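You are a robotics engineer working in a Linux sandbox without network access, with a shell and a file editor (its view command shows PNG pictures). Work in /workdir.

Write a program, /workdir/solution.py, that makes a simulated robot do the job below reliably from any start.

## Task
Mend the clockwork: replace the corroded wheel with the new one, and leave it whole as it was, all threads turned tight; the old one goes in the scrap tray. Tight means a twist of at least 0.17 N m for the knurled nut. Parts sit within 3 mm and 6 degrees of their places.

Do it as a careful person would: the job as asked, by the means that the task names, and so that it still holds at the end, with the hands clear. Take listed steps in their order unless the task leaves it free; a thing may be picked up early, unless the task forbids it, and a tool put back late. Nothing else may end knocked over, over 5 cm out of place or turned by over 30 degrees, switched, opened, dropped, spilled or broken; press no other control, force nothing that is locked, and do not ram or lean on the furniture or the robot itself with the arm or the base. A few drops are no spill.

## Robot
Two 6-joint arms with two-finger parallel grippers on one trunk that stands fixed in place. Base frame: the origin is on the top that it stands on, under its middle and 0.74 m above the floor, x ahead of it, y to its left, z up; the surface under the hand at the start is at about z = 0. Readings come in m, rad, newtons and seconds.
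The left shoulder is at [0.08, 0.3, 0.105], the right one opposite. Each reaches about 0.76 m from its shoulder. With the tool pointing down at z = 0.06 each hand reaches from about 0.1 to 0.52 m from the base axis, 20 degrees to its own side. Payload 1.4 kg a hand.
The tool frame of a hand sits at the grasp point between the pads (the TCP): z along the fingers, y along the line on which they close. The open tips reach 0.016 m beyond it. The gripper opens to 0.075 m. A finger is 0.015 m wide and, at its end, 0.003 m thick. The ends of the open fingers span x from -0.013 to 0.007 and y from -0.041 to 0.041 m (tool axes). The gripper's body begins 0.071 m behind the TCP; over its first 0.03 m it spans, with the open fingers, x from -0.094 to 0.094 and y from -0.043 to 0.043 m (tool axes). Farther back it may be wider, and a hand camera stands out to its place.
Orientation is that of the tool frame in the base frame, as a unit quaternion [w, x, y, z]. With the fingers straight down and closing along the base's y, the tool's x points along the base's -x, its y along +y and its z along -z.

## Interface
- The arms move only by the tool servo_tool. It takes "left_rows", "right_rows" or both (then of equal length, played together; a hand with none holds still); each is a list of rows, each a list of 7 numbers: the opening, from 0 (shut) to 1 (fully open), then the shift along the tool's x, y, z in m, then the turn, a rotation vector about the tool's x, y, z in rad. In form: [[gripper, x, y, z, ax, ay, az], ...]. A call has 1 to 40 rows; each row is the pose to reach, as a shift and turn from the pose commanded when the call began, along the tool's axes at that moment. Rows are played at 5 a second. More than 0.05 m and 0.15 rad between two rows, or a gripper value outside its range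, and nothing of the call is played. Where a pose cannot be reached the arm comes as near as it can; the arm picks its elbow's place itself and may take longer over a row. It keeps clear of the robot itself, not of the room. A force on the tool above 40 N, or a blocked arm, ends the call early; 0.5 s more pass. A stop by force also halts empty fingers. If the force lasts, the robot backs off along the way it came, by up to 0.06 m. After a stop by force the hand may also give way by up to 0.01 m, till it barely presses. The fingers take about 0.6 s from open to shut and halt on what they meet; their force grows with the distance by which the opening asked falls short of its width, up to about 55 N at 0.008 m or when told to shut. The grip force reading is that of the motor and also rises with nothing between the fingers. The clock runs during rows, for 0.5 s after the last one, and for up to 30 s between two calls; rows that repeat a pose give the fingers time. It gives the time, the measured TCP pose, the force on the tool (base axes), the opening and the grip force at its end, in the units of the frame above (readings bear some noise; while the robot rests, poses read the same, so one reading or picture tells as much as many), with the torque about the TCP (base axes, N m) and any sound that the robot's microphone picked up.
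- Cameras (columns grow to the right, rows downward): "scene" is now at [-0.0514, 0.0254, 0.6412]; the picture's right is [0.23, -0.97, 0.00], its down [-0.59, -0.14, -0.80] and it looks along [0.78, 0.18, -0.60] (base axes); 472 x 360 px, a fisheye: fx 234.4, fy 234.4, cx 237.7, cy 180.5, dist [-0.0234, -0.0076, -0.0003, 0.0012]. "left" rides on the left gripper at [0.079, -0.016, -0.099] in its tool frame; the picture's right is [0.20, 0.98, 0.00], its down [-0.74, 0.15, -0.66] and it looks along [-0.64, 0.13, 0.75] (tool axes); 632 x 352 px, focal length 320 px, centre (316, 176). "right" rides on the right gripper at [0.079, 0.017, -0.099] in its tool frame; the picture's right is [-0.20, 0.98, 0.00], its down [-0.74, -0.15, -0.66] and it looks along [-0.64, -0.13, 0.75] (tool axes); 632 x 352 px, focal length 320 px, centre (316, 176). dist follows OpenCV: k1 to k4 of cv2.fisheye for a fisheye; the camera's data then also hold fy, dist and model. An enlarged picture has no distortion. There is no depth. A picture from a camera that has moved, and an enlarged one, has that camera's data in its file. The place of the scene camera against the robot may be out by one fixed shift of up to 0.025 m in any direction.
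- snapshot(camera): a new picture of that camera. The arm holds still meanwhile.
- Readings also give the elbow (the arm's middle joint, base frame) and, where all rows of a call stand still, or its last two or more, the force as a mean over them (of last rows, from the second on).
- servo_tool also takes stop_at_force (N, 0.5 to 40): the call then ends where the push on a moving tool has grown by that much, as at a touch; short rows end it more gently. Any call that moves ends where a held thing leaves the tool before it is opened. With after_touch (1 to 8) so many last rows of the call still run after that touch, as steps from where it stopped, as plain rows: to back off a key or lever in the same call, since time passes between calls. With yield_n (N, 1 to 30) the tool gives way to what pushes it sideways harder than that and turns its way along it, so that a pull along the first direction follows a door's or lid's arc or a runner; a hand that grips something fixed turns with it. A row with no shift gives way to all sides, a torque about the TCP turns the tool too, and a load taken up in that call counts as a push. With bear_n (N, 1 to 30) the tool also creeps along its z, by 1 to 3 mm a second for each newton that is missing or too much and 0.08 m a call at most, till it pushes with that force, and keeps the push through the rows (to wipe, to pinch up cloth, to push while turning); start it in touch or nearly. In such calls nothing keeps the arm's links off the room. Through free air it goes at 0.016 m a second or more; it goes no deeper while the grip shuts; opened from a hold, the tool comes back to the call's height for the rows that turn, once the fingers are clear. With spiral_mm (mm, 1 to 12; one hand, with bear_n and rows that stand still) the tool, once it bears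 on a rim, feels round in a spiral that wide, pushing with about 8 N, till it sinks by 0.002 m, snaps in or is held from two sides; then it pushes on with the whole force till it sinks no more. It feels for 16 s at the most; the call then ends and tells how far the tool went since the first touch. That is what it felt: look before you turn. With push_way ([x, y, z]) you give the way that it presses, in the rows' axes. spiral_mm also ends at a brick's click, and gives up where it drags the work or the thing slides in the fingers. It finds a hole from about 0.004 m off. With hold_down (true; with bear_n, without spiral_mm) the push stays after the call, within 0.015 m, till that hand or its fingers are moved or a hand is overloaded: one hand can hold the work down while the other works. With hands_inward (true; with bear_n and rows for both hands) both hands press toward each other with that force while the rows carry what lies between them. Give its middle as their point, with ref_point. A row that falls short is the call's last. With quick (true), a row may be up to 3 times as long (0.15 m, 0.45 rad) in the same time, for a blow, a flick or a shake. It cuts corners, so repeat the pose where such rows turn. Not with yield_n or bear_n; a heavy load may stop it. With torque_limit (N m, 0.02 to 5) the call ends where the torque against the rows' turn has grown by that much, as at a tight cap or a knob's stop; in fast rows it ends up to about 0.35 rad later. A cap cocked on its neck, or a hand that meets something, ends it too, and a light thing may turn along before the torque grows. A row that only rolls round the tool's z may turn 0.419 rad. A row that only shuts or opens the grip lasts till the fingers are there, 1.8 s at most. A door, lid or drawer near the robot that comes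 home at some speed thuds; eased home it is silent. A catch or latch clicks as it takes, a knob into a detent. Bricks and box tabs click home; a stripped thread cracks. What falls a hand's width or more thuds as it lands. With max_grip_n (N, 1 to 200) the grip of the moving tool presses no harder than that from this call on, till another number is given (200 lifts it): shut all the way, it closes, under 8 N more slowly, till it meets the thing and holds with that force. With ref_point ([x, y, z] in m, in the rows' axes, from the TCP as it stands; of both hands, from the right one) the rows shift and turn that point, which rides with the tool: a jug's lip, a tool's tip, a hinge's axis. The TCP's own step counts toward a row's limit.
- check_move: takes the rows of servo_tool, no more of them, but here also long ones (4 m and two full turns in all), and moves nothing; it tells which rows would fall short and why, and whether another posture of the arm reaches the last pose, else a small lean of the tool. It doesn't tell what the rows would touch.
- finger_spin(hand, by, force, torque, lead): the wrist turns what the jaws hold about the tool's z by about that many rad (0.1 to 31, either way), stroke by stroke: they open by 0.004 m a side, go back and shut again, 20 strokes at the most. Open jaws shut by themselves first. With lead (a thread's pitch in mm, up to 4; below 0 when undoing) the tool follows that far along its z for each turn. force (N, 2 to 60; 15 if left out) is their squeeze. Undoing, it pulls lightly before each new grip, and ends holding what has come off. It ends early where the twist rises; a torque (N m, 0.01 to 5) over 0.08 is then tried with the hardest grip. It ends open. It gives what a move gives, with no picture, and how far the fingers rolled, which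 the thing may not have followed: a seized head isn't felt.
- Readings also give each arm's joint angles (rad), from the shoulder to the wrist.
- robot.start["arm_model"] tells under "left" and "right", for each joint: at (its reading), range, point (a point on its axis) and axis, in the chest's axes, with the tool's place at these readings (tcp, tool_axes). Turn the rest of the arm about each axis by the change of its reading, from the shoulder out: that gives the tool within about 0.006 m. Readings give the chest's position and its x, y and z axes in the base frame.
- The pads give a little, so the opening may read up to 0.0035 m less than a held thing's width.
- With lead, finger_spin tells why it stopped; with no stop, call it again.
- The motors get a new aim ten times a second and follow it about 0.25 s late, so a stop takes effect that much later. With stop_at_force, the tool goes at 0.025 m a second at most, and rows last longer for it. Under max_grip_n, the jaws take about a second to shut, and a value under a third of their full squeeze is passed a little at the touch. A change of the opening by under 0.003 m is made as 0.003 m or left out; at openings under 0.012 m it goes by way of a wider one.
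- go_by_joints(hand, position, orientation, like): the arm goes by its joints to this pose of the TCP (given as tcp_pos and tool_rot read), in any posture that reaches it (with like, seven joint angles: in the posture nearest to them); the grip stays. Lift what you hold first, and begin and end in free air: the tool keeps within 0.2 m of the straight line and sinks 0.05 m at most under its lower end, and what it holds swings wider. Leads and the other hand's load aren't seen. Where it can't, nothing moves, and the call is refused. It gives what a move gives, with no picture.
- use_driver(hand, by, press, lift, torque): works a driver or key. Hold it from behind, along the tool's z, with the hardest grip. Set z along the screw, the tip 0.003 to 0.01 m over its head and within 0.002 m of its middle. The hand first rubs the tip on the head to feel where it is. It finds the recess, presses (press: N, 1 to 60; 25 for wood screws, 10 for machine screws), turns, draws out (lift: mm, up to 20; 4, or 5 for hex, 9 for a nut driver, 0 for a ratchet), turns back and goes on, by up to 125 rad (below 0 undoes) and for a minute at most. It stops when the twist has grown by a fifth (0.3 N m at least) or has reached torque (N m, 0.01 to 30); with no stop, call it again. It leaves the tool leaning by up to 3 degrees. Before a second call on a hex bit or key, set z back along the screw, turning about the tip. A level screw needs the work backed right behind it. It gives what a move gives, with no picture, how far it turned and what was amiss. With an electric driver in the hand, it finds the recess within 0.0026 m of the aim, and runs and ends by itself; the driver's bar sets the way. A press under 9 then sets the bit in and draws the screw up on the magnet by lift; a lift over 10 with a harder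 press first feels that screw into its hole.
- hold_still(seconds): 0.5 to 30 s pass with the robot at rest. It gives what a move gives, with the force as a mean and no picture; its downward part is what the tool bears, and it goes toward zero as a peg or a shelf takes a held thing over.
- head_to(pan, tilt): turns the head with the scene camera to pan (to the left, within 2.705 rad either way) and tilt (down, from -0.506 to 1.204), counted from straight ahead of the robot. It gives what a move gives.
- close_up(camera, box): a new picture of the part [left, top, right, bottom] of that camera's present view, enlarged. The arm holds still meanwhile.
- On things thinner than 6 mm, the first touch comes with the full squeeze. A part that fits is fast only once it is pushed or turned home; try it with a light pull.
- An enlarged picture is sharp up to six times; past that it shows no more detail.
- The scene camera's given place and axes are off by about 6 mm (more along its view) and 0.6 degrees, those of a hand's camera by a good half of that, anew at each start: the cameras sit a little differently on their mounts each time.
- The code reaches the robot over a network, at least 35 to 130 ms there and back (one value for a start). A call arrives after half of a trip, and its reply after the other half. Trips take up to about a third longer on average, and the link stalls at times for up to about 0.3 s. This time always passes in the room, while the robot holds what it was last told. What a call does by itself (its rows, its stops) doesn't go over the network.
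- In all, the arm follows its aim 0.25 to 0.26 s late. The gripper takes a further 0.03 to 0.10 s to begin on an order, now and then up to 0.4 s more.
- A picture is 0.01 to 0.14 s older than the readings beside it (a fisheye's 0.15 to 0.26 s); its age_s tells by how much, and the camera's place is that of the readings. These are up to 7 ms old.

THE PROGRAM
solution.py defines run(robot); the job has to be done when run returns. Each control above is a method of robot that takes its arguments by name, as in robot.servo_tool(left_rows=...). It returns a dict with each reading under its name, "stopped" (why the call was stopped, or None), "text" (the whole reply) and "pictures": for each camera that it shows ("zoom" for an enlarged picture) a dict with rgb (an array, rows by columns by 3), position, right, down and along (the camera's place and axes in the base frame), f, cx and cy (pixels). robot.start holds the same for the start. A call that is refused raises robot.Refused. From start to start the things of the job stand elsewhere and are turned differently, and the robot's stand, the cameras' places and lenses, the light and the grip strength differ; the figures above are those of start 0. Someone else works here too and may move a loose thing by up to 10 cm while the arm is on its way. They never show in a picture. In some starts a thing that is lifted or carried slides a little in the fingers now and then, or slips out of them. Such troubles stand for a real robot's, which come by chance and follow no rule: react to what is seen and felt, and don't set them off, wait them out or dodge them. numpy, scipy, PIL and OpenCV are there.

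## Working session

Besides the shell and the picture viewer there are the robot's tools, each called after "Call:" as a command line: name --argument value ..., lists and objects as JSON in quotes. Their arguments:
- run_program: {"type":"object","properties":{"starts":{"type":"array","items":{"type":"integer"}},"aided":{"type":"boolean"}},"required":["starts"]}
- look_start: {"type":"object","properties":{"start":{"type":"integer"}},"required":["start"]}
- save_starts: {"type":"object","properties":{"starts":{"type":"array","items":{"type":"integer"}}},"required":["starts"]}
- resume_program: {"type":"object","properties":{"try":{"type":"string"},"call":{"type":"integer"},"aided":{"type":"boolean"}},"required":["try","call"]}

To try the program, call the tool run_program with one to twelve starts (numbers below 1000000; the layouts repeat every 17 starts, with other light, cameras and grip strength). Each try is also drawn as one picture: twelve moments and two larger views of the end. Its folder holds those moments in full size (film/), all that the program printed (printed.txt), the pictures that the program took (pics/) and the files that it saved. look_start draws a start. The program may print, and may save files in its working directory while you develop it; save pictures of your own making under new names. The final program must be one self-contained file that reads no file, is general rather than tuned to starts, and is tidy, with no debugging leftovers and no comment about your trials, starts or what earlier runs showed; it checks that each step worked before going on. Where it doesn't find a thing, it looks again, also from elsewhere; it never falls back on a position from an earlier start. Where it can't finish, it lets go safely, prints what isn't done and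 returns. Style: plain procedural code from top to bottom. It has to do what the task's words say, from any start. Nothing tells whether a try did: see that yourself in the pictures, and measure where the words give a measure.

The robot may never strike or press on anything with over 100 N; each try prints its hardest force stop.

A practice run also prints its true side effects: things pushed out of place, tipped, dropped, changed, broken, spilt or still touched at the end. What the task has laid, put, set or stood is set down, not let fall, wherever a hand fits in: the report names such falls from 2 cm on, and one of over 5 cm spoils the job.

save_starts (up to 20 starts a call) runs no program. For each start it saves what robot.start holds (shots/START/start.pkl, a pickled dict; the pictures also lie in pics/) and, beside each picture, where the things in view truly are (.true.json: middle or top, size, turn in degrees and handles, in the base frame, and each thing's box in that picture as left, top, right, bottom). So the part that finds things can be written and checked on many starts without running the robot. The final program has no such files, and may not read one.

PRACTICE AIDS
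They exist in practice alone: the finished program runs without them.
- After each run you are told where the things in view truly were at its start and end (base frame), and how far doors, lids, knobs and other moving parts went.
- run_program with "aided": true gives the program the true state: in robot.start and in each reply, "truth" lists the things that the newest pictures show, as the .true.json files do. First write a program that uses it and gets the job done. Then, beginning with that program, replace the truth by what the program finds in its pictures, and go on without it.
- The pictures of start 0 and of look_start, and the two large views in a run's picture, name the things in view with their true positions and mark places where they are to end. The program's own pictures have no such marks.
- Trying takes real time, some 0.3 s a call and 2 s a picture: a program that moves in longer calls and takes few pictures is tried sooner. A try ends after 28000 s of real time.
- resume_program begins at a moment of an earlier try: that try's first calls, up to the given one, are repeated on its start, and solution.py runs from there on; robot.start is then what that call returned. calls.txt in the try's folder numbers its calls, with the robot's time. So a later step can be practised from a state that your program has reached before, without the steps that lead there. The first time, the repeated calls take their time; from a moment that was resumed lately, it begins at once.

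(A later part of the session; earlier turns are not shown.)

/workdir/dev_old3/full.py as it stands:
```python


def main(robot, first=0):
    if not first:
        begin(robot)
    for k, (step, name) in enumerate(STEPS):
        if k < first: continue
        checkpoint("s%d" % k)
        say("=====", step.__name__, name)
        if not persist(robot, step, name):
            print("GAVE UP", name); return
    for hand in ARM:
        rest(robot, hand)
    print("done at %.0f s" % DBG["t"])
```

```bash
cd /workdir/dev && sed -n 318,400p job.py; cat full.py
```

```text
    return hand


def take(robot, name):
    """Pick a part up with the handiest grip that the robot can get to. Returns the hand."""
    P = whereabouts(name)
    for hand, W in islice(grips(name, P), 80):
        meet_stand(robot, hand)
        make_way(robot, hand)
        if passable(robot, hand, [overhead(hand, W), raised(W, 0.03), W], opening(name)):
            say("take", name, hand, untwist(inv(W) @ P), "aside %.2f" % wrapped(heading(W) - bearing(hand, P[:3, 3])))
            if name in WORLD["fitted"]:
                reach_fitted(robot, hand, name, W)
                return lift(robot, hand, name, P)
            travel(robot, hand, W, opening(name))
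            if true_tool(hand)[:3, 2] @ W[:3, 2] < 0.985 or W[2, 2] > -0.93:
                creep(robot, hand, need(overhead(hand, backed(W, 0.08), backed(W, 0.08)[2, 3]), "it is out of reach"))
            return lift(robot, hand, name, close_in(robot, hand, name, P, W))
    raise Mishap("it is out of reach")


def hold_aloft(robot, hand):
    p = np.array([0.24, 0.16 * ARM[hand]["side"], 0])
    travel(robot, hand, pointing(p, bearing(hand, p)), z=0.2)


def hand_over(robot, giver, G):
    """Hold out at G a part that is held by its underside, for the other hand to take by its top. Returns that hand."""
    name, taker = WORLD["held"][giver][0], other_hand(giver)
    meet_stand(robot, taker)
    hold_aloft(robot, giver)
    swing(robot, giver, G)
    sight_held(robot, giver)
    P = true_tool(giver) @ WORLD["held"][giver][1]
    try:
        swing(robot, taker, backed(crosswise(name, P), 0.07), opening(name))
        P = need(identify(robot, taker, name, apply(P, MIDDLE[:3, 3]), P[:3, 2]), "the other hand does not see it")
        if P[:3, 2] @ true_tool(taker)[:3, 2] > 0.9:
            WORLD["held"][giver] = name, WORLD["held"][giver][1] @ FLIP
        need(P[:3, 2] @ true_tool(taker)[:3, 2] < -0.9, "it does not face the other hand")
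        P = close_in(robot, taker, name, P, crosswise(name, P))
        set_grip(robot, taker, 0)
        state(taker, "shut on " + name)
        need(abs(ARM[taker]["width"] - SHAPE[name]["width"] + 0.0013) < 0.002, "the other hand misses it")
        WORLD["held"] = {taker: (name, squeezed(taker, name, P))}
    finally:
        empty = giver if taker in WORLD["held"] else taker
        set_grip(robot, empty, opening(name), 2)
        if np.linalg.norm((true_tool(giver) - true_tool(taker))[:3, 3]) < 0.08:
            move(robot, empty, backed(true_tool(empty, ARM[empty]["aim"]), 0.045), 0.015)
    hold_aloft(robot, taker)
    sight_held(robot, taker)
    return taker


def in_hand(robot, name):
    """Get a part into a hand, turning it over if it lies upside down and the hands can meet. Returns the hand."""
    hand = holder(name) or take(robot, name)
    G = meeting(hand, other_hand(hand)) if WORLD["held"][hand][1][2, 2] > 0.75 and WORLD["attempt"] % 4 < 3 else None
    return hand if G is None else hand_over(robot, hand, G)


def let_go(robot, hand):
    """Ease the pressure, open the fingers and draw them up. Returns where the part was left."""
    name, B = WORLD["held"][hand]
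    P = true_tool(hand) @ B
    ease(robot, hand)
    set_grip(robot, hand, opening(name))
    del WORLD["held"][hand]
    WORLD["last seen"][name] = P[:3, 3]
    nudge(robot, hand, (0, 0, min(0.025, 0.132 - true_tool(hand)[2, 3])), step=0.013)
    return P


def set_down(robot, hand, P):
    """Stand the held part at P on the table or in the tray."""
    name, B = WORLD["held"][hand]
    travel(robot, hand, need(tool_for(hand, name, P, B), "the place is out of reach"))
    sight_held(robot, hand, False)
    W = need(tool_for(hand, name, P, WORLD["held"][hand][1], 0.02), "the place is out of reach")
    creep(robot, hand, raised(W, 0.03))
    creep(robot, hand, raised(W, -0.004), 0.007)
    for _ in range(6):


def main(robot, fresh=True):
    if fresh:
        begin(robot)
    tried = Counter()
    while True:
        step, name = next_step()
        WORLD["attempt"] = tried[step, name]
        tried[step, name] += 1
        if WORLD["attempt"] == ATTEMPTS:
            break
        checkpoint("%s_%s" % (step.__name__, name.split()[0]))
        say("=====", step.__name__, name, WORLD["attempt"])
        if attempt(robot, step, name) and next_step() == (step, name) == (inspect, "whole job"):
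            break
    for count in range(4):
        WORLD["attempt"] = count
        if attempt(robot, withdraw, "hands"):
            break
    print("Not done: " + ", ".join(not_done()) if not_done() else "Done.")
```

```bash
cd /workdir/dev && cat plan.py
```

```text
# ---------------------------------------------------------------- choosing a hand, a grip and a place

TRAVEL_Z = 0.14
LEANS = (0.0, 0.15, 0.3, 0.45, 0.6, -0.3)
SPINS = np.arange(24) * np.pi / 12


def wrapped(angle):
    return (angle + np.pi) % (2 * np.pi) - np.pi


def yaw_of(T):
    return np.arctan2(T[1, 0], T[0, 0])


def heading(W):
    """The way that the camera of a tool at W looks."""
    return np.arctan2(-W[0, 1], W[1, 1])


def from_base(hand, p):
    return np.asarray(p)[..., :2] - ARM[hand]["point"][0][:2]


def bearing(hand, p):
    return np.arctan2(*from_base(hand, p)[::-1])


def distance(hand, p):
    return np.linalg.norm(from_base(hand, p), axis=-1)


def raised(W, by):
    return frame((0, 0, by)) @ W


def backed(W, by):
    return W @ frame((0, 0, -by))


def by_attempt(choices):
    """The choices in an order that begins with another one at each attempt."""
    k = WORLD["attempt"] % len(choices)
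    return choices[k:] + choices[:k]


def seat(name):
    return WORLD["stand"] @ frame(SEAT[name])


def goal_of(name):
    return WORLD["tray"] if name == "old wheel" else seat(name)


def lowest(name, P):
    return apply(P, SHAPE[name]["surface"])[:, 2].min()


def opening(name):
    return SHAPE[name]["width"] + 0.014


def on_pin(name, P):
    return np.linalg.norm((P - seat(name))[:2, 3]) < 0.005


def on_stand(P):
    return np.all(np.abs(apply(inv(WORLD["stand"]) @ P, MIDDLE[:3, 3])[:2]) < (0.115, 0.065))


def buried(name):
    """Whether a part that has fallen into the movement lies under parts that can be taken off."""
    own = apply(WORLD["loose"][name], SHAPE[name]["surface"])
    for other in {*WORLD["fitted"]} - {"barrel"}:
        points = apply(WORLD["stand"] @ WORLD["fitted"][other], SHAPE[other]["surface"])
        near = np.linalg.norm((points - own.mean(0))[:, :2], axis=1) < SHAPE[name]["radius"] + 0.025 * (other == "bridge")
        if np.any(near & (points[:, 2] > own[:, 2].max())):
            return True
    return False


def clearance(name, P):
    """How far a part that stands at P has to rise to be free."""
    return seat(name)[2, 3] + SHAPE[name]["pin"] + 0.006 - lowest(name, P) if on_pin(name, P) else 0.03


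def overhead(hand, W, z=TRAVEL_Z, margin=0.04):
    """The pose W at height z, leant outward as little as the arm needs to reach it, or None."""
    x, y = unit(from_base(hand, W[:3, 3]))
    for lean in np.arange(0, 0.65, 0.1):
        H = frame((W[0, 3], W[1, 3], z), rot((y * lean, -x * lean, 0)) @ W[:3, :3])
        if hand in WORLD["held"]:
            name, B = WORLD["held"][hand]
            H = raised(H, max(0.11 - lowest(name, H @ B), 0))
        if joints_for(hand, H, margin) is not None:
            return H
    return None


def in_the_way(name, P):
    """Points on and under the stand and the other parts, which the gripper has to clear to take that part at P."""
    things = [(part, WORLD["stand"] @ B) for part, B in movement_parts(name)]
    things += [(SHAPE[other], Q) for other, Q in WORLD["loose"].items() if other != name]
    points = np.vstack([apply(Q, part["surface"]) for part, Q in things]
                       + [apply(WORLD["stand"], oblong(0.11, 0.06, 0.026, 30, 16)[:, :3])])
    apart = np.linalg.norm(points[:, :2] - P[:2, 3], axis=1)
    own = SHAPE[name]["radius"] + 0.002 if on_pin(name, P) else 0.0
    points = np.vstack([points[(apart > own) & (apart < 0.2)] - (0, 0, down) for down in (0, 0.02, 0.04, 0.06)])
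    return points[points[:, 2] > lowest(name, P) + 0.002]


def clutter(P):
    """Points over the places near a part at P where the table is taken up by things of unknown height."""
    cells = GRID[::5, ::5][~(WORLD["bare"] | taken_up(0.015))[::5, ::5]]
    cells = cells[np.linalg.norm(cells - P[:2, 3], axis=1) < 0.2]
    return np.vstack([np.c_[cells, np.full(len(cells), z)] for z in (0.015, 0.045, 0.11)])


def touches(W, width, points):
    """How many of the points lie in or close to the gripper, open by that width, at W."""
    x, y, z = apply(inv(W), points).T
    up = 0.018 - z
    fingers = (up > 0) & (x < 0.012) & (x > -0.0135 - 0.87 * up) & (np.abs(y) < width / 2 + 0.007 + 0.35 * up)
    return np.sum(fingers & (z > -0.063) | (z <= -0.063) & (np.abs(x) < 0.105) & (np.abs(y) < 0.055))


def lowest_corner(W, width):
    corners = np.array([(0.005, width / 2 + 0.003, 0.016), (-0.0085, width / 2 + 0.003, 0.016), (0.105, 0.055, -0.063),
                        (-0.105, 0.055, -0.063)])
    return apply(W, np.r_[corners, corners * (1, -1, 1)])[:, 2].min()


def cramped(hand, W):
    """Whether a low tool at W would meet the foot of its own arm or the trunk."""
    p = W[:3, 3] - ARM[hand]["error"][6:]
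    aside = ARM[hand]["side"] * wrapped(heading(W) - bearing(hand, p))
    foot = 0.105 if 0.5 < aside < 1.0 else 0.16 if abs(aside) > 0.75 else 0.19
    trunk = 0.115 if -0.1 < aside < 1.0 else 0.15
    return p[2] < 0.09 and (distance(hand, p) < foot or np.linalg.norm(p[:2]) < trunk)


def usual_hold(name, lean, spin=0.0, under=False):
    """Pose of a part in the tool's frame when it is taken with that lean, by its top or by its underside."""
    grasp = frame((0, 0, SHAPE[name]["pads"][under]), rot((np.pi * under, 0, 0)))
    return inv(grasp @ pointing((0, 0, 0.004 * min(abs(lean), 0.6)), spin, lean) @ frame((0.002, 0, -0.01)))


def in_reach(hand, name, P, W, margin):
    """Whether the arm gets down to the tool pose W, and up from there with the part that is at P."""
    return (all(joints_for(hand, raised(W, up), margin) is not None for up in (clearance(name, P), 0))
            and overhead(hand, W) is not None)


def tool_for(hand, name, P, B, margin=0.04):
    """A tool pose within reach at which the part, held at B, stands at P, or None. Round parts may spin."""
    if distance(hand, P[:3, 3]) > 0.57:
        return None
    ahead = bearing(hand, P[:3, 3]) - heading(P @ inv(B))
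    points = in_the_way(name, P)
    spins = ahead + ARM[hand]["side"] * np.array(by_attempt([0, 0.4, -0.4, 0.8, -0.8]) + [1.2, -1.2, 1.6, -1.6])
    for spin in [0.0] if name == "bridge" else spins:
        W = flat(*P[:3, 3], spin) @ frame(-P[:3, 3]) @ P @ inv(B)
        if not cramped(hand, W) and not touches(W, opening(name), points) and in_reach(hand, name, P, W, margin):
            return W
    return None


def suits(hand, name, B, margin):
    """Whether a part that is held at B can go straight to where it belongs."""
    if B[2, 2] > -0.75 or name == "bridge" and abs(B[1, 0]) < 0.95:
        return False
    return tool_for(hand, name, goal_of(name), B, margin) is not None


def good_holds(name):
    """The hands, leans and spins of the holds from which a part can go straight to where it belongs."""
    hands = nut_grip(name)[:1] if name in NUTS else ARM
    return [(hand, lean, spin) for lean in LEANS for hand in hands for spin in SPINS[[6, 18] if name == "bridge" else [0]]
            if suits(hand, name, usual_hold(name, lean, spin), 0.09)]


def grips(name, P):
    """The hands and tool poses within reach for taking a part at P, the handiest first."""
    good, hard, soft, floor = good_holds(name), in_the_way(name, P), clutter(P), lowest(name, P)
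    rng, options = np.random.default_rng(WORLD["attempt"]), []
    for under, lean, spin in product((False, True), LEANS + (1.07, -1.07) * (name in NUTS), SPINS):
        W = P @ inv(usual_hold(name, lean, spin, under))
        if W[2, 2] > -0.55 or lowest_corner(W, opening(name)) < floor or under and name == "bridge" and abs(np.sin(spin)) > 0.3:
            continue
        touched = touches(W, opening(name), hard)
        cost = (np.arccos(-W[2, 2].clip(-1)) ** 2 + lean ** 2 + 0.5 * under + 1.5 * (touched > 0) + 0.02 * touched
                + min(0.002 * touches(W, opening(name), soft), 0.1) + 0.08 * WORLD["attempt"] * rng.random())
        for hand in ARM:
            far, aside = distance(hand, P[:3, 3]), wrapped(heading(W) - bearing(hand, P[:3, 3]))
            relay = under or (hand, lean, spin * (name == "bridge")) not in good
            if far < 0.6:
                options.append((cost + 0.06 * aside ** 2 + 0.3 * cramped(hand, W) + 0.8 * relay
                                + 0.5 * max(far, distance(hand, goal_of(name)[:3, 3])), hand, W))
    options.sort(key=lambda option: option[0])
    return ((hand, W) for _, hand, W in options if in_reach(hand, name, P, W, 0.07))


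def footprint(name):
    """Circles (x, radius) that cover a part."""
    if name == "bridge":
        return [(0.0, 0.04)] + [(x, 0.014) for x in (-0.09, -0.065, -0.04, 0.04, 0.065, 0.09)]
    return [(0.0, SHAPE[name]["radius"])]


def under_parts(margin):
    """Mask of the cells that the loose parts cover."""
    mask = np.zeros(GRID.shape[:2], bool)
    for name, P in WORLD["loose"].items():
        for x, r in footprint(name):
            mask |= np.linalg.norm(GRID - apply(P @ MIDDLE, (x, 0, 0))[:2], axis=2) < r + margin
    return mask


def taken_up(margin):
    """Mask of the cells that the stand and the loose parts cover."""
    local = apply(inv(WORLD["stand"]), np.dstack([GRID, np.zeros(GRID.shape[:2])]))
    return (np.abs(local[..., :2]) < np.add((0.115, 0.065), margin)).all(2) | under_parts(margin)


def stance(name, B):
    """How a part that is held at B is set on the table: level, or if held side on, so tilted that it tips level."""
    if abs(B[2, 2]) > 0.75:
        return np.eye(4) if B[2, 2] < 0 else raised(FLIP, -lowest(name, FLIP))
    return inv(usual_hold(name, 0.5 * np.sign(B[0, 2] * B[2, 2]), 0.0, bool(B[2, 2] > 0))) @ B


def room_in(mask, spots):
    """How far each of the spots is from the edge of a mask of the table."""
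    room = cv2.distanceTransform(np.pad(mask, 1).astype(np.uint8), cv2.DIST_L2, 5) * CELL
    i, j = np.clip(np.round((spots - GRID[0, 0]) / CELL).astype(int) + 1, 0, np.array(room.shape) - 1).T
    return room[i, j]


def free_place(hand):
    """A pose on the bare table for the part in this hand, from which it can be brought to where it belongs."""
    name, B = WORLD["held"][hand]
    bare = WORLD["bare"] & ~taken_up(0.0) & (np.linalg.norm(GRID - WORLD["tray"][:2, 3], axis=2) > 0.08)
    known = WORLD["bare"] | taken_up(0.015)
    spots = GRID[::6, ::6].reshape(-1, 2)
    out, radius, options = from_base(hand, spots), distance(hand, spots), []
    inner = np.min([distance(other, spots) for other in ARM] + [np.linalg.norm(spots, axis=1)], 0)
    for turn in (0, 0.5, -0.5, 1, -1, 1.5, -1.5) if name == "bridge" else (0,):
        way = np.arctan2(out[:, 1], out[:, 0]) + turn
        yaw = way - heading(inv(B))
        gap = np.min([room_in(bare, spots + x * np.c_[np.cos(yaw), np.sin(yaw)]) - r for x, r in footprint(name)], 0)
        round_hand = room_in(known, spots + 0.055 * np.c_[np.cos(way), np.sin(way)])
        cost = (np.linalg.norm(spots - goal_of(name)[:2, 3], axis=1) + 6 * np.maximum(0.035 - gap, 0) + 0.02 * abs(turn)
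                + 3 * np.maximum(0.055 - round_hand, 0) + 2 * np.maximum(radius - 0.34, 0)
                + 3 * np.maximum(0.24 - inner, 0) + 3 * np.maximum(spots[:, 0] - 0.36, 0))
        options += list(np.c_[cost, spots, yaw][(gap > 0.016) & (radius < 0.44) & (inner > 0.18)])
    good, places = good_holds(name)[:4], []
    for _, x, y, yaw in sorted(options, key=lambda option: option[0])[:400]:
        P = flat(x, y, 0, yaw) @ stance(name, B)
        if tool_for(hand, name, P, B, 0.12) is not None:
            places.append(P)
            if any(tool_for(other, name, flat(x, y, 0, yaw), usual_hold(name, lean, spin), 0.12) is not None
                   for other, lean, spin in good):
                return P
    return need(next(iter(places), None), "there is no room to set it down")


def nut_pose(name, yaw, lean, rise):
    return flat(*seat(name)[:3, 3] + (0, 0, rise), yaw) @ inv(usual_hold(name, lean))


def nut_grip(name, hands=("left", "right")):
    """The hand, the lean and the range of headings that give the longest strokes on a nut."""
    P, best = seat(name), (0.0, None)
    for hand in hands:
        ahead, far = bearing(hand, P[:3, 3]), distance(hand, P[:3, 3])
        for lean in LEANS[:4] if far < 0.52 else ():
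            span = 0.0
            while span < 1.99 and all(joints_for(hand, nut_pose(name, ahead + s, lean, rise), margin) is not None
                                      for s, rise, margin in ((span + 0.1, 0.02, 0.01), (-span - 0.1, 0.008, 0.05))):
                span += 0.1
            if span - lean - far > best[0] and tool_for(hand, name, P, usual_hold(name, lean), 0.07) is not None:
                best = (span - lean - far, (hand, lean, ahead - span, ahead + span))
            if span > 1.7:
                break
    return need(best[1], "it is out of reach")


def vantages(point):
    """The hands and tool poses from which their cameras see a point on the table."""
    for hand in sorted(ARM, key=lambda hand: distance(hand, point)):
        for aside in by_attempt([0.0, 0.8, -0.8, 1.5, -1.5]) if distance(hand, point) < 0.62 else ():
            way = bearing(hand, point) + aside * ARM[hand]["side"]
            out = from_base(hand, point) - 0.04 * np.array([np.cos(way), np.sin(way)])
            p = np.minimum(ARM[hand]["point"][0][:2] + unit(out) * min(np.linalg.norm(out), 0.35), (0.35, 1))
            W = overhead(hand, pointing((*p, 0), np.arctan2(*(point[:2] - p)[::-1])))
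            if W is not None:
                yield hand, W


def meeting(giver, taker):
    """A level tool pose at which one hand holds out a part, top first, so that the other can take it, or None."""
    name, B = WORLD["held"][giver]
    side = ARM[giver]["side"]
    for yaw in by_attempt([0.0, 0.15, -0.15]) + [0.3, -0.3, 0.45, -0.45, 0.6, -0.6]:
        R = (pointing((0, 0, 0), yaw - side * np.pi / 2, np.pi / 2) @ flat(0, 0, 0, side * np.pi / 2))[:3, :3]
        G = frame((0.22, 0.02 * side, 0.22), tipping(R @ B[:3, 2], R[:, 2]) @ R)
        W = crosswise(name, G @ B)
        if all(joints_for(hand, T, 0.12) is not None for hand, T in ((giver, G), (taker, W), (taker, backed(W, 0.07)))):
            return G
    return None


def crosswise(name, P):
    """The tool pose, camera below, that takes by its top a part which is held out at P."""
    return P @ inv(usual_hold(name, 0.0, np.arctan2(P[2, 1], P[2, 0])))
```

```bash
cd /workdir/dev && cat arm.py
```

```text
# ---------------------------------------------------------------- the arms

JOINTS = [0, 1, 3, 4, 5, 6]

# For each hand: its arm's model, its newest readings, the pose that it was last sent to (aim), how its camera sits on
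# it (mount), and the errors of its joints and its base as the pictures have shown them (error, with covariance P).
ARM = {}

# The poses of the stand and the tray, and the record of the parts: fitted (with their poses on the stand), loose (with
# their poses in the room) or held (by hand, with their poses in the tool's frame).
WORLD = {}


class Mishap(Exception):
    """A step did not work out."""


def need(thing, complaint):
    """Hand on a thing that the step cannot do without, or end the step if it is None or false."""
    if thing is None or thing is False or thing is np.False_:
        raise Mishap(complaint)
    return thing


def tool_reading(reply, hand):
    return frame(reply[hand + "_tcp_pos"], Rotation.from_quat(np.roll(reply[hand + "_tool_rot"], -1)).as_matrix())


def take_readings(reply):
    for hand, arm in ARM.items():
        q = np.array(reply[hand + "_joint angles"])[JOINTS]
        moved = np.abs(q - arm["q"])
        if moved.max() > 0.002:
            arm["P"][:6, :6] += np.diag(np.minimum(0.0015 + 0.03 * moved, 0.006) ** 2)
        arm.update(q=q, read=tool_reading(reply, hand), width=reply[hand + "_grip_width"],
                   moment=np.array(reply[hand + "_moment"]))
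    return reply


def set_up_arms(start):
    for hand in ("left", "right"):
        model, chest = start["arm_model"][hand], np.array(start["chest position"])
        home = frame(model["tcp"] + chest, Rotation.from_matrix(np.array(model["tool_axes"]).T).as_matrix())
        pic = start["pictures"][hand]
        mount = inv(tool_reading(start, hand)) @ view_of(pic)["pose"]
        ARM[hand] = {"at": np.array(model["at"])[JOINTS], "range": np.array(model["range"])[JOINTS],
                     "point": np.array(model["point"])[JOINTS] + chest, "axis": unit(np.array(model["axis"])[JOINTS]),
                     "home": home, "side": 1 if hand == "left" else -1, "resting": False, "adrift": False, "known": False,
                     "q": np.array(model["at"])[JOINTS], "grip": 1.0, "aim": tool_reading(start, hand),
                     "told mount": mount, "mount": mount, "error": np.zeros(9),
                     "lens": (pic["f"], np.array([pic["cx"], pic["cy"]]), pic["rgb"].shape[:2]),
                     "P": np.diag(np.r_[np.radians([1.5, 1.2, 1.2, 2, 2, 2]), 0.011, 0.011, 0.002] ** 2)}
    take_readings(start)


def forward(hand, q):
    """Pose of the tool at the joint angles q, and its Jacobian in base axes."""
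    arm = ARM[hand]
    T, points, axes = np.eye(4), [], []
    for point, axis, angle in zip(arm["point"], arm["axis"], q - arm["at"]):
        points.append(apply(T, point))
        axes.append(T[:3, :3] @ axis)
        R = rot(axis * angle)
        T = T @ frame(point - R @ point, R)
    T = T @ arm["home"]
    return T, np.vstack([np.cross(axes, T[:3, 3] - points).T, np.transpose(axes)])


def true_tool(hand, read=None):
    """Where the tool truly is: its reading, corrected by the learnt joint offsets and base shift."""
    arm = ARM[hand]
    q, error = arm["q"], arm["error"]
    return (frame(error[6:]) @ forward(hand, q + error[:6])[0] @ inv(forward(hand, q)[0])
            @ (arm["read"] if read is None else read))


def joints_for(hand, W, margin=0.02):
    """Joint readings that truly bring the tool to W, or None if it is out of reach."""
    arm = ARM[hand]
    W = frame(-arm["error"][6:]) @ W
    d = W[:3, 3] - 0.15 * W[:3, 2] - arm["point"][0]
    q = arm["at"].copy()
    q[0] = np.arctan2(d[1], d[0]) * arm["axis"][0][2]
    R = forward(hand, q)[0][:3, :3].T @ W[:3, :3]
    q[5] = np.clip(np.arctan2(R[1, 0] - R[0, 1], R[0, 0] + R[1, 1]) * arm["axis"][5] @ arm["home"][:3, 2], -2, 2)
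    lo, hi = arm["range"][:, 0] + margin + arm["error"][:6], arm["range"][:, 1] - margin + arm["error"][:6]
    lo[2] = 0.35
    scale = np.array([1, 1, 1, 0.2, 0.2, 0.2])
    for _ in range(25):
        T, J = forward(hand, q)
        e = np.r_[W[:3, 3] - T[:3, 3], rotvec(W[:3, :3] @ T[:3, :3].T)] * scale
        if np.linalg.norm(e) < 2e-5:
            return q - arm["error"][:6]
        J = J * scale[:, None]
        step = np.linalg.solve(J.T @ J + 1e-5 * np.eye(6), J.T @ e)
        q = np.clip(q + step * min(1.0, 0.5 / np.abs(step).max()), lo, hi)
    return None


def reading_for(hand, W):
    """The reading at which the tool truly stands at W, for a W near its present pose."""
    arm = ARM[hand]
    q = arm["q"].copy()
    offset = inv(forward(hand, q)[0]) @ arm["read"]
    goal = frame(-arm["error"][6:]) @ W @ inv(offset)
    for _ in range(8):
        T, J = forward(hand, q + arm["error"][:6])
        e = np.r_[goal[:3, 3] - T[:3, 3], rotvec(goal[:3, :3] @ T[:3, :3].T)]
        q = q + np.linalg.solve(J.T @ J + 1e-6 * np.eye(6), J.T @ e)
    return forward(hand, q)[0] @ offset


def pointing(p, yaw, lean=0.0):
    """Tool pose at p, fingers down, camera looking toward yaw, finger tips leant that way by lean."""
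    return frame(p, rot((0, 0, yaw)) @ rot((0, np.pi - lean, 0)))


def hold_here(robot, hand, reply):
    """Send the tool to where it is, so that its aim is known again."""
    ARM[hand].update(aim=ARM[hand]["read"], adrift=True)
    take_readings(robot.go_by_joints(hand=hand, position=list(map(float, reply[hand + "_tcp_pos"])),
                                     orientation=list(map(float, reply[hand + "_tool_rot"])),
                                     like=list(map(float, reply[hand + "_joint angles"]))))
    ARM[hand]["adrift"] = False


def rows_for(hand, poses, grips):
    return {hand + "_rows": [[float(g), *map(float, untwist(inv(ARM[hand]["aim"]) @ W))] for g, W in zip(grips, poses)]}


def play(robot, hand, poses, grips=None, **options):
    """Send the tool through these poses (as readings), one row each."""
    arm = ARM[hand]
    grips = [arm["grip"]] * len(poses) if grips is None else grips
    reply = take_readings(robot.servo_tool(**rows_for(hand, poses, grips), **options))
    arm.update(aim=arm["read"] if reply["stopped"] else poses[-1], grip=grips[-1], resting=False)
    if "out of reach" in reply["text"]:
        hold_here(robot, hand, reply)
        raise Mishap("the arm fell short")
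    need(not reply["stopped"] or "torque_limit" in options and "torque" in reply["stopped"], "the arm was stopped")
    return reply


def between(A, B, step=0.03, turn=0.13):
    d = untwist(inv(A) @ B)
    n = int(max(1, np.ceil(np.linalg.norm(d[:3]) / step), np.ceil(np.linalg.norm(d[3:]) / turn)))
    return [A @ twist(d * i / n) for i in range(1, n + 1)]


def move(robot, hand, W, step=0.03, width=None, **options):
    """Straight move to the true pose W nearby."""
    poses = between(ARM[hand]["aim"], reading_for(hand, W), step)
    return play(robot, hand, poses, None if width is None else [width / 0.075] * len(poses), **options)


def swing_path(hand, W):
    """Readings on the way to the true pose W, joint by joint at an even height."""
    q0, q1 = ARM[hand]["q"], need(joints_for(hand, W, 0.0), "it is out of reach")
    A, B = forward(hand, q0)[0], forward(hand, q1)[0]
    path = [forward(hand, q0 + t * (q1 - q0))[0] for t in np.linspace(0, 1, 41)]
    for t, T in zip(np.linspace(0, 1, 41), path):
        T[2, 3] = max(T[2, 3], A[2, 3] + t * (B[2, 3] - A[2, 3]))
    d = np.array([untwist(inv(a) @ b) for a, b in zip(path, path[1:])])
    cost = np.r_[0, np.cumsum(np.maximum(np.linalg.norm(d[:, :3], axis=1) / 0.04,
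                                         np.linalg.norm(d[:, 3:], axis=1) / 0.24))]
    poses = []
    for c in np.linspace(0, cost[-1], int(np.ceil(cost[-1] + 1e-6)) + 1)[1:]:
        i = min(np.searchsorted(cost, c, side="right") - 1, 39)
        poses.append(path[i] @ twist(d[i] * (c - cost[i]) / max(cost[i + 1] - cost[i], 1e-9)))
    return poses


def swing(robot, hand, W, width=None):
    """Longer move through free air to the true pose W."""
    poses = swing_path(hand, W)
    for i in range(0, len(poses), 40):
        part = poses[i:i + 40]
        reply = play(robot, hand, part, None if width is None else [width / 0.075] * len(part), quick=True)
    return reply


def passable(robot, hand, poses, width):
    """Whether the robot finds that it can swing to the first of these true poses and go on through the others."""
    path = swing_path(hand, poses[0])[::-2][::-1] + [forward(hand, joints_for(hand, W, 0.0))[0] for W in poses[1:]]
    return "every row is in reach" in robot.check_move(**rows_for(hand, path, [width / 0.075] * len(path)))["text"]


def set_grip(robot, hand, width, rows=1, **options):
    return play(robot, hand, [ARM[hand]["aim"]] * rows, [width / 0.075] * rows, **options)


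# ---------------------------------------------------------------- looking with a hand

def blank(view, Q):
    """Mark what lies behind these points, given in the camera's frame, as not seen."""
    cv2.fillConvexPoly(view["free"], cv2.convexHull(np.round(pixels(view, Q)).astype(np.int32)), 0)


def look(robot, hand, point=None, size=None):
    """A picture of the hand's camera, enlarged to a field of that size round a point if a size is given."""
    arm = ARM[hand]
    if size is None:
        view = view_of(robot.snapshot(camera=hand)["pictures"][hand])
    else:
        f, centre, (h, w) = arm["lens"]
        Q = apply(inv(true_tool(hand) @ arm["mount"]), point)
        half = np.array([w, h]) / h * np.clip(f * size / Q[2], h / 6, h) / 2
        u = np.clip(Q[:2] / Q[2] * f + centre, half, (w, h) - half)
        box = [float(x) for x in (*(u - half), *(u + half))]
        view = view_of(robot.close_up(camera=hand, box=box)["pictures"]["zoom"])
    view["read"] = view["pose"] @ inv(arm["told mount"])
    for hull in finger_hulls(arm["width"]):
        blank(view, apply(inv(arm["mount"]), hull))
    view["free"] = cv2.erode(view["free"], np.ones((5, 5), np.uint8))
    return view


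def camera_pose(hand, view):
    return true_tool(hand, view["read"]) @ ARM[hand]["mount"]


def calibrate_camera(hand, pic):
    """Find from the outline of the open fingers how the camera truly sits on the hand."""
    arm = ARM[hand]
    found = fit(view_of(pic), [(shape([finger_edges(0.075)]), np.eye(4))], inv(arm["told mount"]),
                spread(0.004, 0.01), tries=24)
    arm["mount"] = inv(found["pose"])


def movement_parts(but=None):
    return [(SHAPE["stand"], np.eye(4))] + [(SHAPE[name]["plain"] if name in NUTS else SHAPE[name], B)
                                            for name, B in WORLD["fitted"].items() if name != but]


def fitted_parts(camera, but):
    """The shapes of the parts on the stand, with their poses in a camera's frame."""
    return [(part, inv(camera) @ WORLD["stand"] @ B) for part, B in movement_parts(but)[1:]]


def held_part(hand):
    if hand not in WORLD["held"]:
        return []
    name, B = WORLD["held"][hand]
    return [(SHAPE[name], inv(ARM[hand]["mount"]) @ B)]


def error_jacobian(hand, S):
    """How the pose S, as the hand's camera sees it, twists with the arm's errors."""
    T, J = forward(hand, ARM[hand]["q"] + ARM[hand]["error"][:6])
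    J = np.c_[J, np.eye(6, 3)]
    J[:3] += np.cross(J[3:].T, S[:3, 3] - T[:3, 3] - ARM[hand]["error"][6:]).T
    return -np.kron(np.eye(2), S[:3, :3].T) @ J


def sight_stand(hand, view):
    """Learn the arm's present error from where the stand shows in its camera. False if it doesn't show."""
    arm, S = ARM[hand], WORLD["stand"]
    G = error_jacobian(hand, S)
    T0 = inv(camera_pose(hand, view)) @ S
    for extra, tries in ((0.0, 6 if arm["known"] else 150), (1.0, 100)):
        P = arm["P"] + extra * np.diag(np.r_[np.radians(np.full(6, 0.7)), 0.005, 0.005, 0.0005] ** 2)
        C = G @ P @ G.T
        found = fit(view, movement_parts(), T0, C, held_part(hand), tries)
        if found["score"] > 0.52:
            break
    trace("stand", hand, view, found, movement_parts(), held_part(hand), T0)
    if found["score"] < 0.45 or found["count"] < 30:
        return False
    K = P @ G.T @ np.linalg.inv(C)
    for _ in range(4):
        arm["error"] = arm["error"] + K @ untwist(inv(S) @ camera_pose(hand, view) @ found["pose"])
    arm.update(P=P - K @ (C - found["cov"]) @ K.T, known=True)
    return True


def fit_part(view, name, T0, C, others=(), tries=6):
    """Fit a part that is expected at T0 in the camera's frame; if it fits poorly, try it turned about its axis."""
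    parts, turns = [(SHAPE[name], np.eye(4))], SHAPE[name]["turns"]
    found = fit(view, parts, T0, C, others, tries, turns if len(turns) <= 4 else (0.0,))
    if found["score"] < 0.6:
        again = fit(view, parts, T0, C, others, max(tries // 2, 60 // len(turns)), turns)
        found = max(found, again, key=lambda found: found["merit"])
    trace(name, "", view, found, parts, others, T0)
    return found


def in_axes(C, R):
    """The covariance C of a pose, given along the axes of a frame that is turned by R."""
    return np.kron(np.eye(2), R.T) @ C @ np.kron(np.eye(2), R)


def field(name):
    return None if name == "bridge" else 2.4 * SHAPE[name]["radius"] + 0.004


def gripping(hand):
    return abs(ARM[hand]["width"] - SHAPE[WORLD["held"][hand][0]]["width"] + 0.0013) < 0.0035


def sight_held(robot, hand, needed=True):
    """See how the part sits between the fingers."""
    arm, (name, B) = ARM[hand], WORLD["held"][hand]
    need(gripping(hand), "it is not in the fingers")
    view = look(robot, hand, apply(true_tool(hand) @ B, (0, 0, 0.01)), field(name))
    for slid in (1, 2.5, 5):
        C = in_axes(spread(np.array([0.0012 * slid, 0.0007 * slid ** 0.5, 0.0012 * slid]), (1, 2.5 * slid, 3)), B[:3, :3])
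        found = fit_part(view, name, inv(arm["mount"]) @ B, C, tries=int(4 * slid ** 2))
        if found["score"] > 0.55:
            break
    if found["score"] > (0.36 if name in NUTS else 0.45):
        WORLD["held"][hand] = name, arm["mount"] @ found["pose"]
    else:
        need(not needed, "it doesn't show in the fingers")
    return view


def sight_part(robot, hand, name, P, shift, tilt):
    """Where a part that is expected at P, give or take that shift and tilt, stands for this hand, or None."""
    size = None if name == "bridge" else field(name) + 4 * shift
    view = look(robot, hand, apply(P, (0, 0, 0.01)), size)
    camera = camera_pose(hand, view)
    C = spread(np.array([shift, shift, 0.6 * shift]), (tilt, tilt, 4))
    found = fit_part(view, name, inv(camera) @ P, C, fitted_parts(camera, name), 6 if shift < 0.004 else 40)
    return camera @ found["pose"] if found["score"] > 0.5 and found["count"] > 25 else None
```

```bash
cd /workdir/runs 2>/dev/null || cd /workdir; ls -d /workdir/*/ ; ls /workdir/runs | tail -12; grep -n "take\|MISHAP\|set down\|=====" /workdir/runs/028_start102/trace.txt | tail -50 | cut -c1-200
```

```text
/workdir/__pycache__/
/workdir/dev/
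/workdir/dev_old1/
/workdir/dev_old2/
/workdir/dev_old3/
/workdir/dev_old4/
/workdir/pics/
/workdir/runs/
/workdir/shots/
/workdir/start0/
027_start84
027_start85
027_start86
027_start91
028_start100
028_start101
028_start102
028_start103
028_start104
028_start105
028_start106
028_start107
279:[376 421s] ===== put_back first nut 0
281:[378 423s] take first nut left [-0.002   0.      0.0195 -1.5708 -2.7207  0.    ] aside 0.97
340:[461 540s] ===== put_back second nut 0
342:[463 542s] take second nut left [-0.002   0.      0.0195  3.1147  0.4101 -0.    ] aside 0.53
351:[478 558s] MISHAP second nut x
352:[479 559s] ===== search second nut 0
371:[512 623s] MISHAP second nut it is nowhere to be seen
372:[512 623s] ===== search second nut 1
391:[547 696s] MISHAP second nut it is nowhere to be seen
392:[547 696s] ===== search second nut 2
412:[583 765s] MISHAP second nut it is nowhere to be seen
413:[583 765s] ===== search second nut 3
441:[635 869s] ===== take_off first nut 1
470:[673 962s] set down first nut [ 0.3578  0.3331 -0.0036 -0.0237 -0.0121 -3.0904]
471:[673 962s] ===== take_off bridge 1
473:[675 964s] take bridge left [-0.002   0.      0.0225  2.2214 -2.2214 -0.    ] aside -0.30
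483:[695 981s] set down bridge [ 0.3576  0.1888  0.0004 -0.0241  0.0134 -1.9354]
484:[695 981s] ===== park second nut 0
486:[697 983s] take second nut left [ 0.0084  0.      0.0157  1.5678 -1.5678 -0.9291] aside -1.28
492:[708 994s] MISHAP second nut it is not in the fingers
493:[709 995s] ===== search second nut 4
522:[767 1079s] MISHAP second nut it is nowhere to be seen
523:[767 1079s] ===== search second nut 5
547:[815 1143s] MISHAP second nut it is nowhere to be seen
548:[815 1143s] ===== search second nut 6
569:[860 1210s] MISHAP second nut it is nowhere to be seen
570:[860 1210s] ===== search second nut 7
600:[922 1320s] ===== park second nut 1
602:[923 1320s] take second nut right [-0.0124  0.      0.0157  1.8024  1.383   1.0682] aside 0.15
614:[947 1352s] MISHAP second nut it is not where it was
615:[947 1352s] ===== search second nut 8
624:[962 1367s] ===== put_back bridge 1
626:[964 1376s] take bridge left [-0.      0.      0.023   2.1435 -2.1435 -0.1611] aside -0.01
653:[998 1404s] ===== put_back first nut 1
655:[1000 1406s] take first nut left [-0.002   0.      0.0195 -3.1416  0.      0.    ] aside -0.06
710:[1068 1506s] ===== put_back second nut 1
712:[1070 1508s] take second nut left [ 0.0012  0.      0.0202 -2.3311 -1.7888  0.3523] aside -0.18
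714:[1072 1512s] MISHAP second nut it is not where it was
715:[1072 1512s] ===== search second nut 9
727:[1087 1528s] ===== put_back second nut 2
729:[1089 1540s] take second nut left [ 0.0012  0.      0.0202  3.0421 -0.4005 -0.4598] aside -0.19
731:[1091 1545s] MISHAP second nut it is not where it was
732:[1091 1545s] ===== search second nut 10
743:[1105 1559s] ===== put_back second nut 3
745:[1107 1570s] take second nut left [ 0.0012  0.      0.0202  3.0421 -0.4005 -0.4598] aside -0.18
747:[1109 1575s] MISHAP second nut it is not where it was
748:[1109 1575s] ===== search second nut 11
759:[1123 1590s] ===== put_back second nut 4
761:[1125 1601s] take second nut left [ 0.0012  0.      0.0202 -2.06   -2.06    0.3113] aside 0.47
763:[1127 1607s] MISHAP second nut it is not where it was
```

```bash
cd /workdir/runs/028_start102; sed -n 600,626p trace.txt | cut -c1-220; sed -n 710,765p trace.txt | cut -c1-220; ls | grep ck_ | tail -20; cat /workdir/dev/dbg.py
```

```text
[922 1320s] ===== park second nut 1
[923 1320s] check_move every row is in reach
[923 1320s] take second nut right [-0.0124  0.      0.0157  1.8024  1.383   1.0682] aside 0.15
[926 1331s] v254 second nut  s 0.62 n 264 d [-14.6   4.1   2.5] [0.2 0.5 2.2]
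[928 1334s] v255 second nut  s 0.69 n 262 d [-0.4  2.3  2.2] [ 0.2  0.2 11.5]
[930 1335s] v256 second nut  s 0.72 n 262 d [1.2 0.8 1.9] [0.1 0.1 0.1]
[932 1336s] v257 second nut  s 0.75 n 259 d [0.2 0.4 1. ] [-0.   0.2 -0. ]
[934 1339s] shut on second nut right stand-frame [111.5   9.3  32.1] lag [-5.1 -0.4 -1.2] tilt [ 9.1 29.8] q6 -0.19 M [ 0.12 -0.11  0.08] w 0.0237
[936 1340s] v258 second nut  s 0.85 n 187 d [-0.1  0.3 -0.5] [ 1.3  0.6 -1.2]
[939 1345s] v259 second nut  s 0.82 n 190 d [ 0.1  0.1 -0.5] [-0.1 -0.2  0. ]
[941 1348s] down right stand-frame [431.6 170.8  18.3] lag [ 1.5 -0.   0.6] tilt [-26.2   6.2] q6 0.53 M [ 0.   -0.07  0.01] w 0.0237
[942 1349s] down right stand-frame [431.9 171.1  18.1] lag [ 1.7 -0.4  3.4] tilt [-26.2   6.2] q6 0.53 M [-0.04  0.01  0.02] w 0.0237
[943 1349s] down right stand-frame [431.8 171.1  18.1] lag [ 1.7 -0.3  6.4] tilt [-26.2   6.2] q6 0.53 M [-0.06 -0.05 -0.02] w 0.0237
[947 1352s] v260 second nut  s 0.36 n 259 d [-1.1 -3.2 -1.8] [11.6 -1.3  0.1]
[947 1352s] MISHAP second nut it is not where it was
[947 1352s] ===== search second nut 8
[958 1359s] v261 head stand  s 0.70 n 1060 d [ 1.3 -0.5 -0.9] [   0.4    0.7 -179.8]
[958 1359s] audit new wheel 0.65 199
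[958 1359s] audit escape wheel 0.73 182
[958 1359s] audit third wheel 0.61 184
[958 1359s] search second nut last [ 0.3238 -0.1337 -0.0017] suspects [[0.273, 0.378], [0.23, 0.342], [0.25, 0.284], [0.278, 0.434], [0.329, -0.145], [0.569, 0.246], [0.534, 0.193], [0.207, 0.063], [0.5, -0.058], [0.204,
[959 1359s] check_move every row is in reach
[962 1367s] v262 id 0.69 second nut right s 0.78 n 265 d [-0.3  0.1 -0.8] [ 2.7  1.3 13.4]
[962 1367s] found second nut [ 0.3324 -0.1253  0.0012  0.0261 -0.0455  0.6488] stand [ 0.225   0.3219  0.     -0.     -0.     -1.741 ] tray [0.3944 0.4768]
[962 1367s] ===== put_back bridge 1
[964 1376s] check_move every row is in reach
[964 1376s] take bridge left [-0.      0.      0.023   2.1435 -2.1435 -0.1611] aside -0.01
[1068 1506s] ===== put_back second nut 1
[1070 1508s] check_move every row is in reach
[1070 1508s] take second nut left [ 0.0012  0.      0.0202 -2.3311 -1.7888  0.3523] aside -0.18
[1072 1512s] v305 second nut  s 0.00 n 0 d [0. 0. 0.] [0. 0. 0.]
[1072 1512s] MISHAP second nut it is not where it was
[1072 1512s] ===== search second nut 9
[1082 1519s] v306 head stand  s 0.68 n 847 d [ 1.  -0.3 -0.3] [   0.5    0.2 -179.8]
[1082 1519s] audit escape wheel 0.70 102
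[1082 1519s] audit first nut 0.77 54
[1082 1519s] audit new wheel 0.61 103
[1082 1519s] audit bridge 0.79 186
[1082 1519s] audit third wheel 0.56 61
[1082 1519s] search second nut last [ 0.3324 -0.1253  0.0012] suspects [[0.222, 0.354], [0.329, -0.145], [0.569, 0.244], [0.25, 0.266], [0.534, 0.193], [0.207, 0.063], [0.22, 0.594], [0.11, 0.66], [0.5, -0.058], [0.51, 0
[1083 1519s] check_move right hand would fall short: row 8 (row 8: joint 6 at its end (1 is at the shoulder); short by 0.032 m and 2.374 rad; another posture of the arm reaches the last pose)
[1084 1519s] check_move every row is in reach
[1087 1528s] v307 id 0.68 second nut right s 0.76 n 264 d [-1.6  6.2 20.7] [24.6 -7.6 16.4]
[1087 1528s] found second nut [ 0.3322 -0.1248  0.0009 -0.0247 -0.0495  2.2153] stand [ 0.225   0.3219  0.     -0.     -0.     -1.741 ] tray [0.3944 0.4768]
[1087 1528s] ===== put_back second nut 2
[1089 1540s] check_move every row is in reach
[1089 1540s] take second nut left [ 0.0012  0.      0.0202  3.0421 -0.4005 -0.4598] aside -0.19
[1091 1545s] v308 second nut  s 0.00 n 0 d [0. 0. 0.] [0. 0. 0.]
[1091 1545s] MISHAP second nut it is not where it was
[1091 1545s] ===== search second nut 10
[1101 1552s] v309 head stand  s 0.67 n 845 d [ 1.  -0.3 -0.3] [   0.5    0.3 -179.8]
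[1101 1552s] audit escape wheel 0.71 102
[1101 1552s] audit first nut 0.77 54
[1101 1552s] audit new wheel 0.61 103
[1101 1552s] audit bridge 0.79 186
[1101 1552s] audit third wheel 0.54 61
[1101 1552s] search second nut last [ 0.3322 -0.1248  0.0009] suspects [[0.222, 0.354], [0.329, -0.145], [0.569, 0.246], [0.106, 0.66], [0.25, 0.266], [0.534, 0.191], [0.207, 0.063], [0.5, -0.058], [0.51, 0.06], [0.519, 
[1102 1552s] check_move every row is in reach
[1105 1559s] v310 id 0.69 second nut right s 0.78 n 263 d [-1.8  6.1 20.9] [23.7 -8.  17.1]
[1105 1559s] found second nut [ 0.3321 -0.125   0.0012 -0.0263 -0.0474  2.2186] stand [ 0.225   0.3219  0.     -0.     -0.     -1.741 ] tray [0.3944 0.4768]
[1105 1559s] ===== put_back second nut 3
[1107 1570s] check_move every row is in reach
[1107 1570s] take second nut left [ 0.0012  0.      0.0202  3.0421 -0.4005 -0.4598] aside -0.18
[1109 1575s] v311 second nut  s 0.00 n 0 d [0. 0. 0.] [0. 0. 0.]
[1109 1575s] MISHAP second nut it is not where it was
[1109 1575s] ===== search second nut 11
[1119 1582s] v312 head stand  s 0.68 n 846 d [ 1.1 -0.3 -0.4] [   0.5    0.3 -179.8]
[1119 1582s] audit escape wheel 0.70 102
[1119 1582s] audit first nut 0.76 54
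[1119 1582s] audit new wheel 0.61 103
[1119 1582s] audit bridge 0.79 186
[1119 1582s] audit third wheel 0.52 62
[1119 1582s] search second nut last [ 0.3321 -0.125   0.0012] suspects [[0.222, 0.354], [0.329, -0.145], [0.569, 0.246], [0.249, 0.266], [0.106, 0.66], [0.534, 0.191], [0.207, 0.063], [0.5, -0.058], [0.51, 0.06], [0.519,
[1120 1582s] check_move every row is in reach
[1123 1590s] v313 id 0.69 second nut right s 0.77 n 265 d [-2.   2.5  3.4] [ 6.6 12.7 -4.3]
[1123 1590s] found second nut [ 0.3321 -0.1255  0.0006  0.0143 -0.0465  1.0405] stand [ 0.225   0.3219  0.     -0.     -0.     -1.741 ] tray [0.3944 0.4768]
[1123 1590s] ===== put_back second nut 4
[1125 1601s] check_move every row is in reach
[1125 1601s] take second nut left [ 0.0012  0.      0.0202 -2.06   -2.06    0.3113] aside 0.47
[1127 1607s] v314 second nut  s 0.00 n 0 d [0. 0. 0.] [0. 0. 0.]
[1127 1607s] MISHAP second nut it is not where it was
ck_376_put_back_first.pkl
ck_461_put_back_second.pkl
ck_479_search_second.pkl
ck_512_search_second.pkl
ck_52_take_off_first.pkl
ck_547_search_second.pkl
ck_583_search_second.pkl
ck_635_take_off_first.pkl
ck_673_take_off_bridge.pkl
ck_695_park_second.pkl
ck_709_search_second.pkl
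ck_767_search_second.pkl
ck_815_search_second.pkl
ck_81_search_first.pkl
ck_860_search_second.pkl
ck_922_park_second.pkl
ck_947_search_second.pkl
ck_95_take_off_bridge.pkl
ck_962_put_back_bridge.pkl
ck_998_put_back_first.pkl


import pickle, time, os
np.set_printoptions(precision=4, suppress=True, linewidth=170)
DBG = {"n": 0, "f": open("trace.txt", "w"), "log": [], "t": 0}


def say(*a):
    print("[%d %.0fs]" % (len(DBG["log"]), DBG["t"]), *a, file=DBG["f"], flush=True)


def trace(tag, hand, view, found, parts, others, T0):
    DBG["n"] += 1
    im = view["rgb"].copy()
    im[view["free"] == 0] = im[view["free"] == 0] // 2 + np.array([0, 0, 50], np.uint8)
    E = seen_edges(view, parts, found["pose"], others)
    for p in pixels(view, apply(found["pose"], E[:, :3])):
        cv2.circle(im, tuple(np.round(p * 16).astype(int)), 10, (255, 0, 0), -1, cv2.LINE_AA, 4)
    cv2.putText(im, "%s %.2f" % (tag, found["score"]), (3, 28), 0, 0.45, (255, 255, 0), 1)
    cv2.imwrite("v%03d.jpg" % DBG["n"], im[:, :, ::-1], [cv2.IMWRITE_JPEG_QUALITY, 92])
    D = inv(T0) @ found["pose"]
    ref = inv(T0)[:3, 3] + 0.13 * inv(T0)[:3, 2] if tag == "stand" else np.zeros(3)
    say("v%03d" % DBG["n"], tag, hand, "s %.2f n %d" % (found["score"], found["count"]), "d", ((apply(D, ref) - ref) * 1000).round(1), np.degrees(rotvec(D[:3, :3])).round(1))
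    pickle.dump({"tag": tag, "hand": hand, "call": len(DBG["log"]), "found": found, "T0": T0, "others": others, "parts": parts, "free": np.packbits(view["free"]),
                 "png": cv2.imencode(".png", view["rgb"])[1], "pic": DBG.get("pic"), "ARM": ARM, "WORLD": WORLD}, open("v%03d.pkl" % DBG["n"], "wb"))


class Log:
    def __init__(s, robot):
        s.r = robot; s.start = robot.start; s.Refused = robot.Refused

    def __getattr__(s, name):
        f = getattr(s.r, name)

        def g(**k):
            t = time.time(); r = f(**k)
            rr = {a: b for a, b in r.items() if a != 'pictures'}
            rr['pictures'] = {c: {a: b for a, b in p.items() if a != 'rgb'} for c, p in r.get('pictures', {}).items()}
            if rr['pictures']: DBG["pic"] = list(rr['pictures'].values())[0]
            DBG["log"].append((len(DBG["log"]) + 1, name, k, rr, time.time() - t)); DBG["t"] = r.get("time_s", DBG["t"])
            if r["stopped"]: say("STOPPED", name, r["stopped"])
            extra = [l for l in r["text"].split("\n") if not l.startswith(("left_", "right_", "time_s", "chest", "head pan", "left joints", "right joints"))]
            if extra and name not in ("snapshot", "close_up"): say(name, " | ".join(extra))
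            return r
        return g


def state(hand, tag=""):
    a = ARM[hand]; W = true_tool(hand)
    say(tag, hand, "stand-frame", (apply(inv(WORLD["stand"]), W[:3, 3]) * 1000).round(1), "lag", ((a["read"] - a["aim"])[:3, 3] * 1000).round(1),
        "tilt", np.degrees(W[:2, 2]).round(1), "q6 %.2f" % a["q"][5], "M", a["moment"], "w", a["width"])


def checkpoint(name):
    pickle.dump((ARM, WORLD), open("ck_%d_%s.pkl" % (len(DBG["log"]), name), "wb"))


def restore(path):
    a, w = pickle.load(open(path, "rb")); ARM.update(a); WORLD.update(w)


def run(robot):
    try:
        main(Log(robot))
    finally:
        pickle.dump(DBG["log"], open("log.pkl", "wb"))


def restore_v(robot, path):
    d = pickle.load(open(path, "rb")); ARM.update(d["ARM"]); WORLD.update(d["WORLD"])
    if "left_tcp_pos" in robot.start:
        take_readings(robot.start)
        for a in ARM.values(): a["aim"] = a["read"]; a["grip"] = a["width"] / 0.075
```

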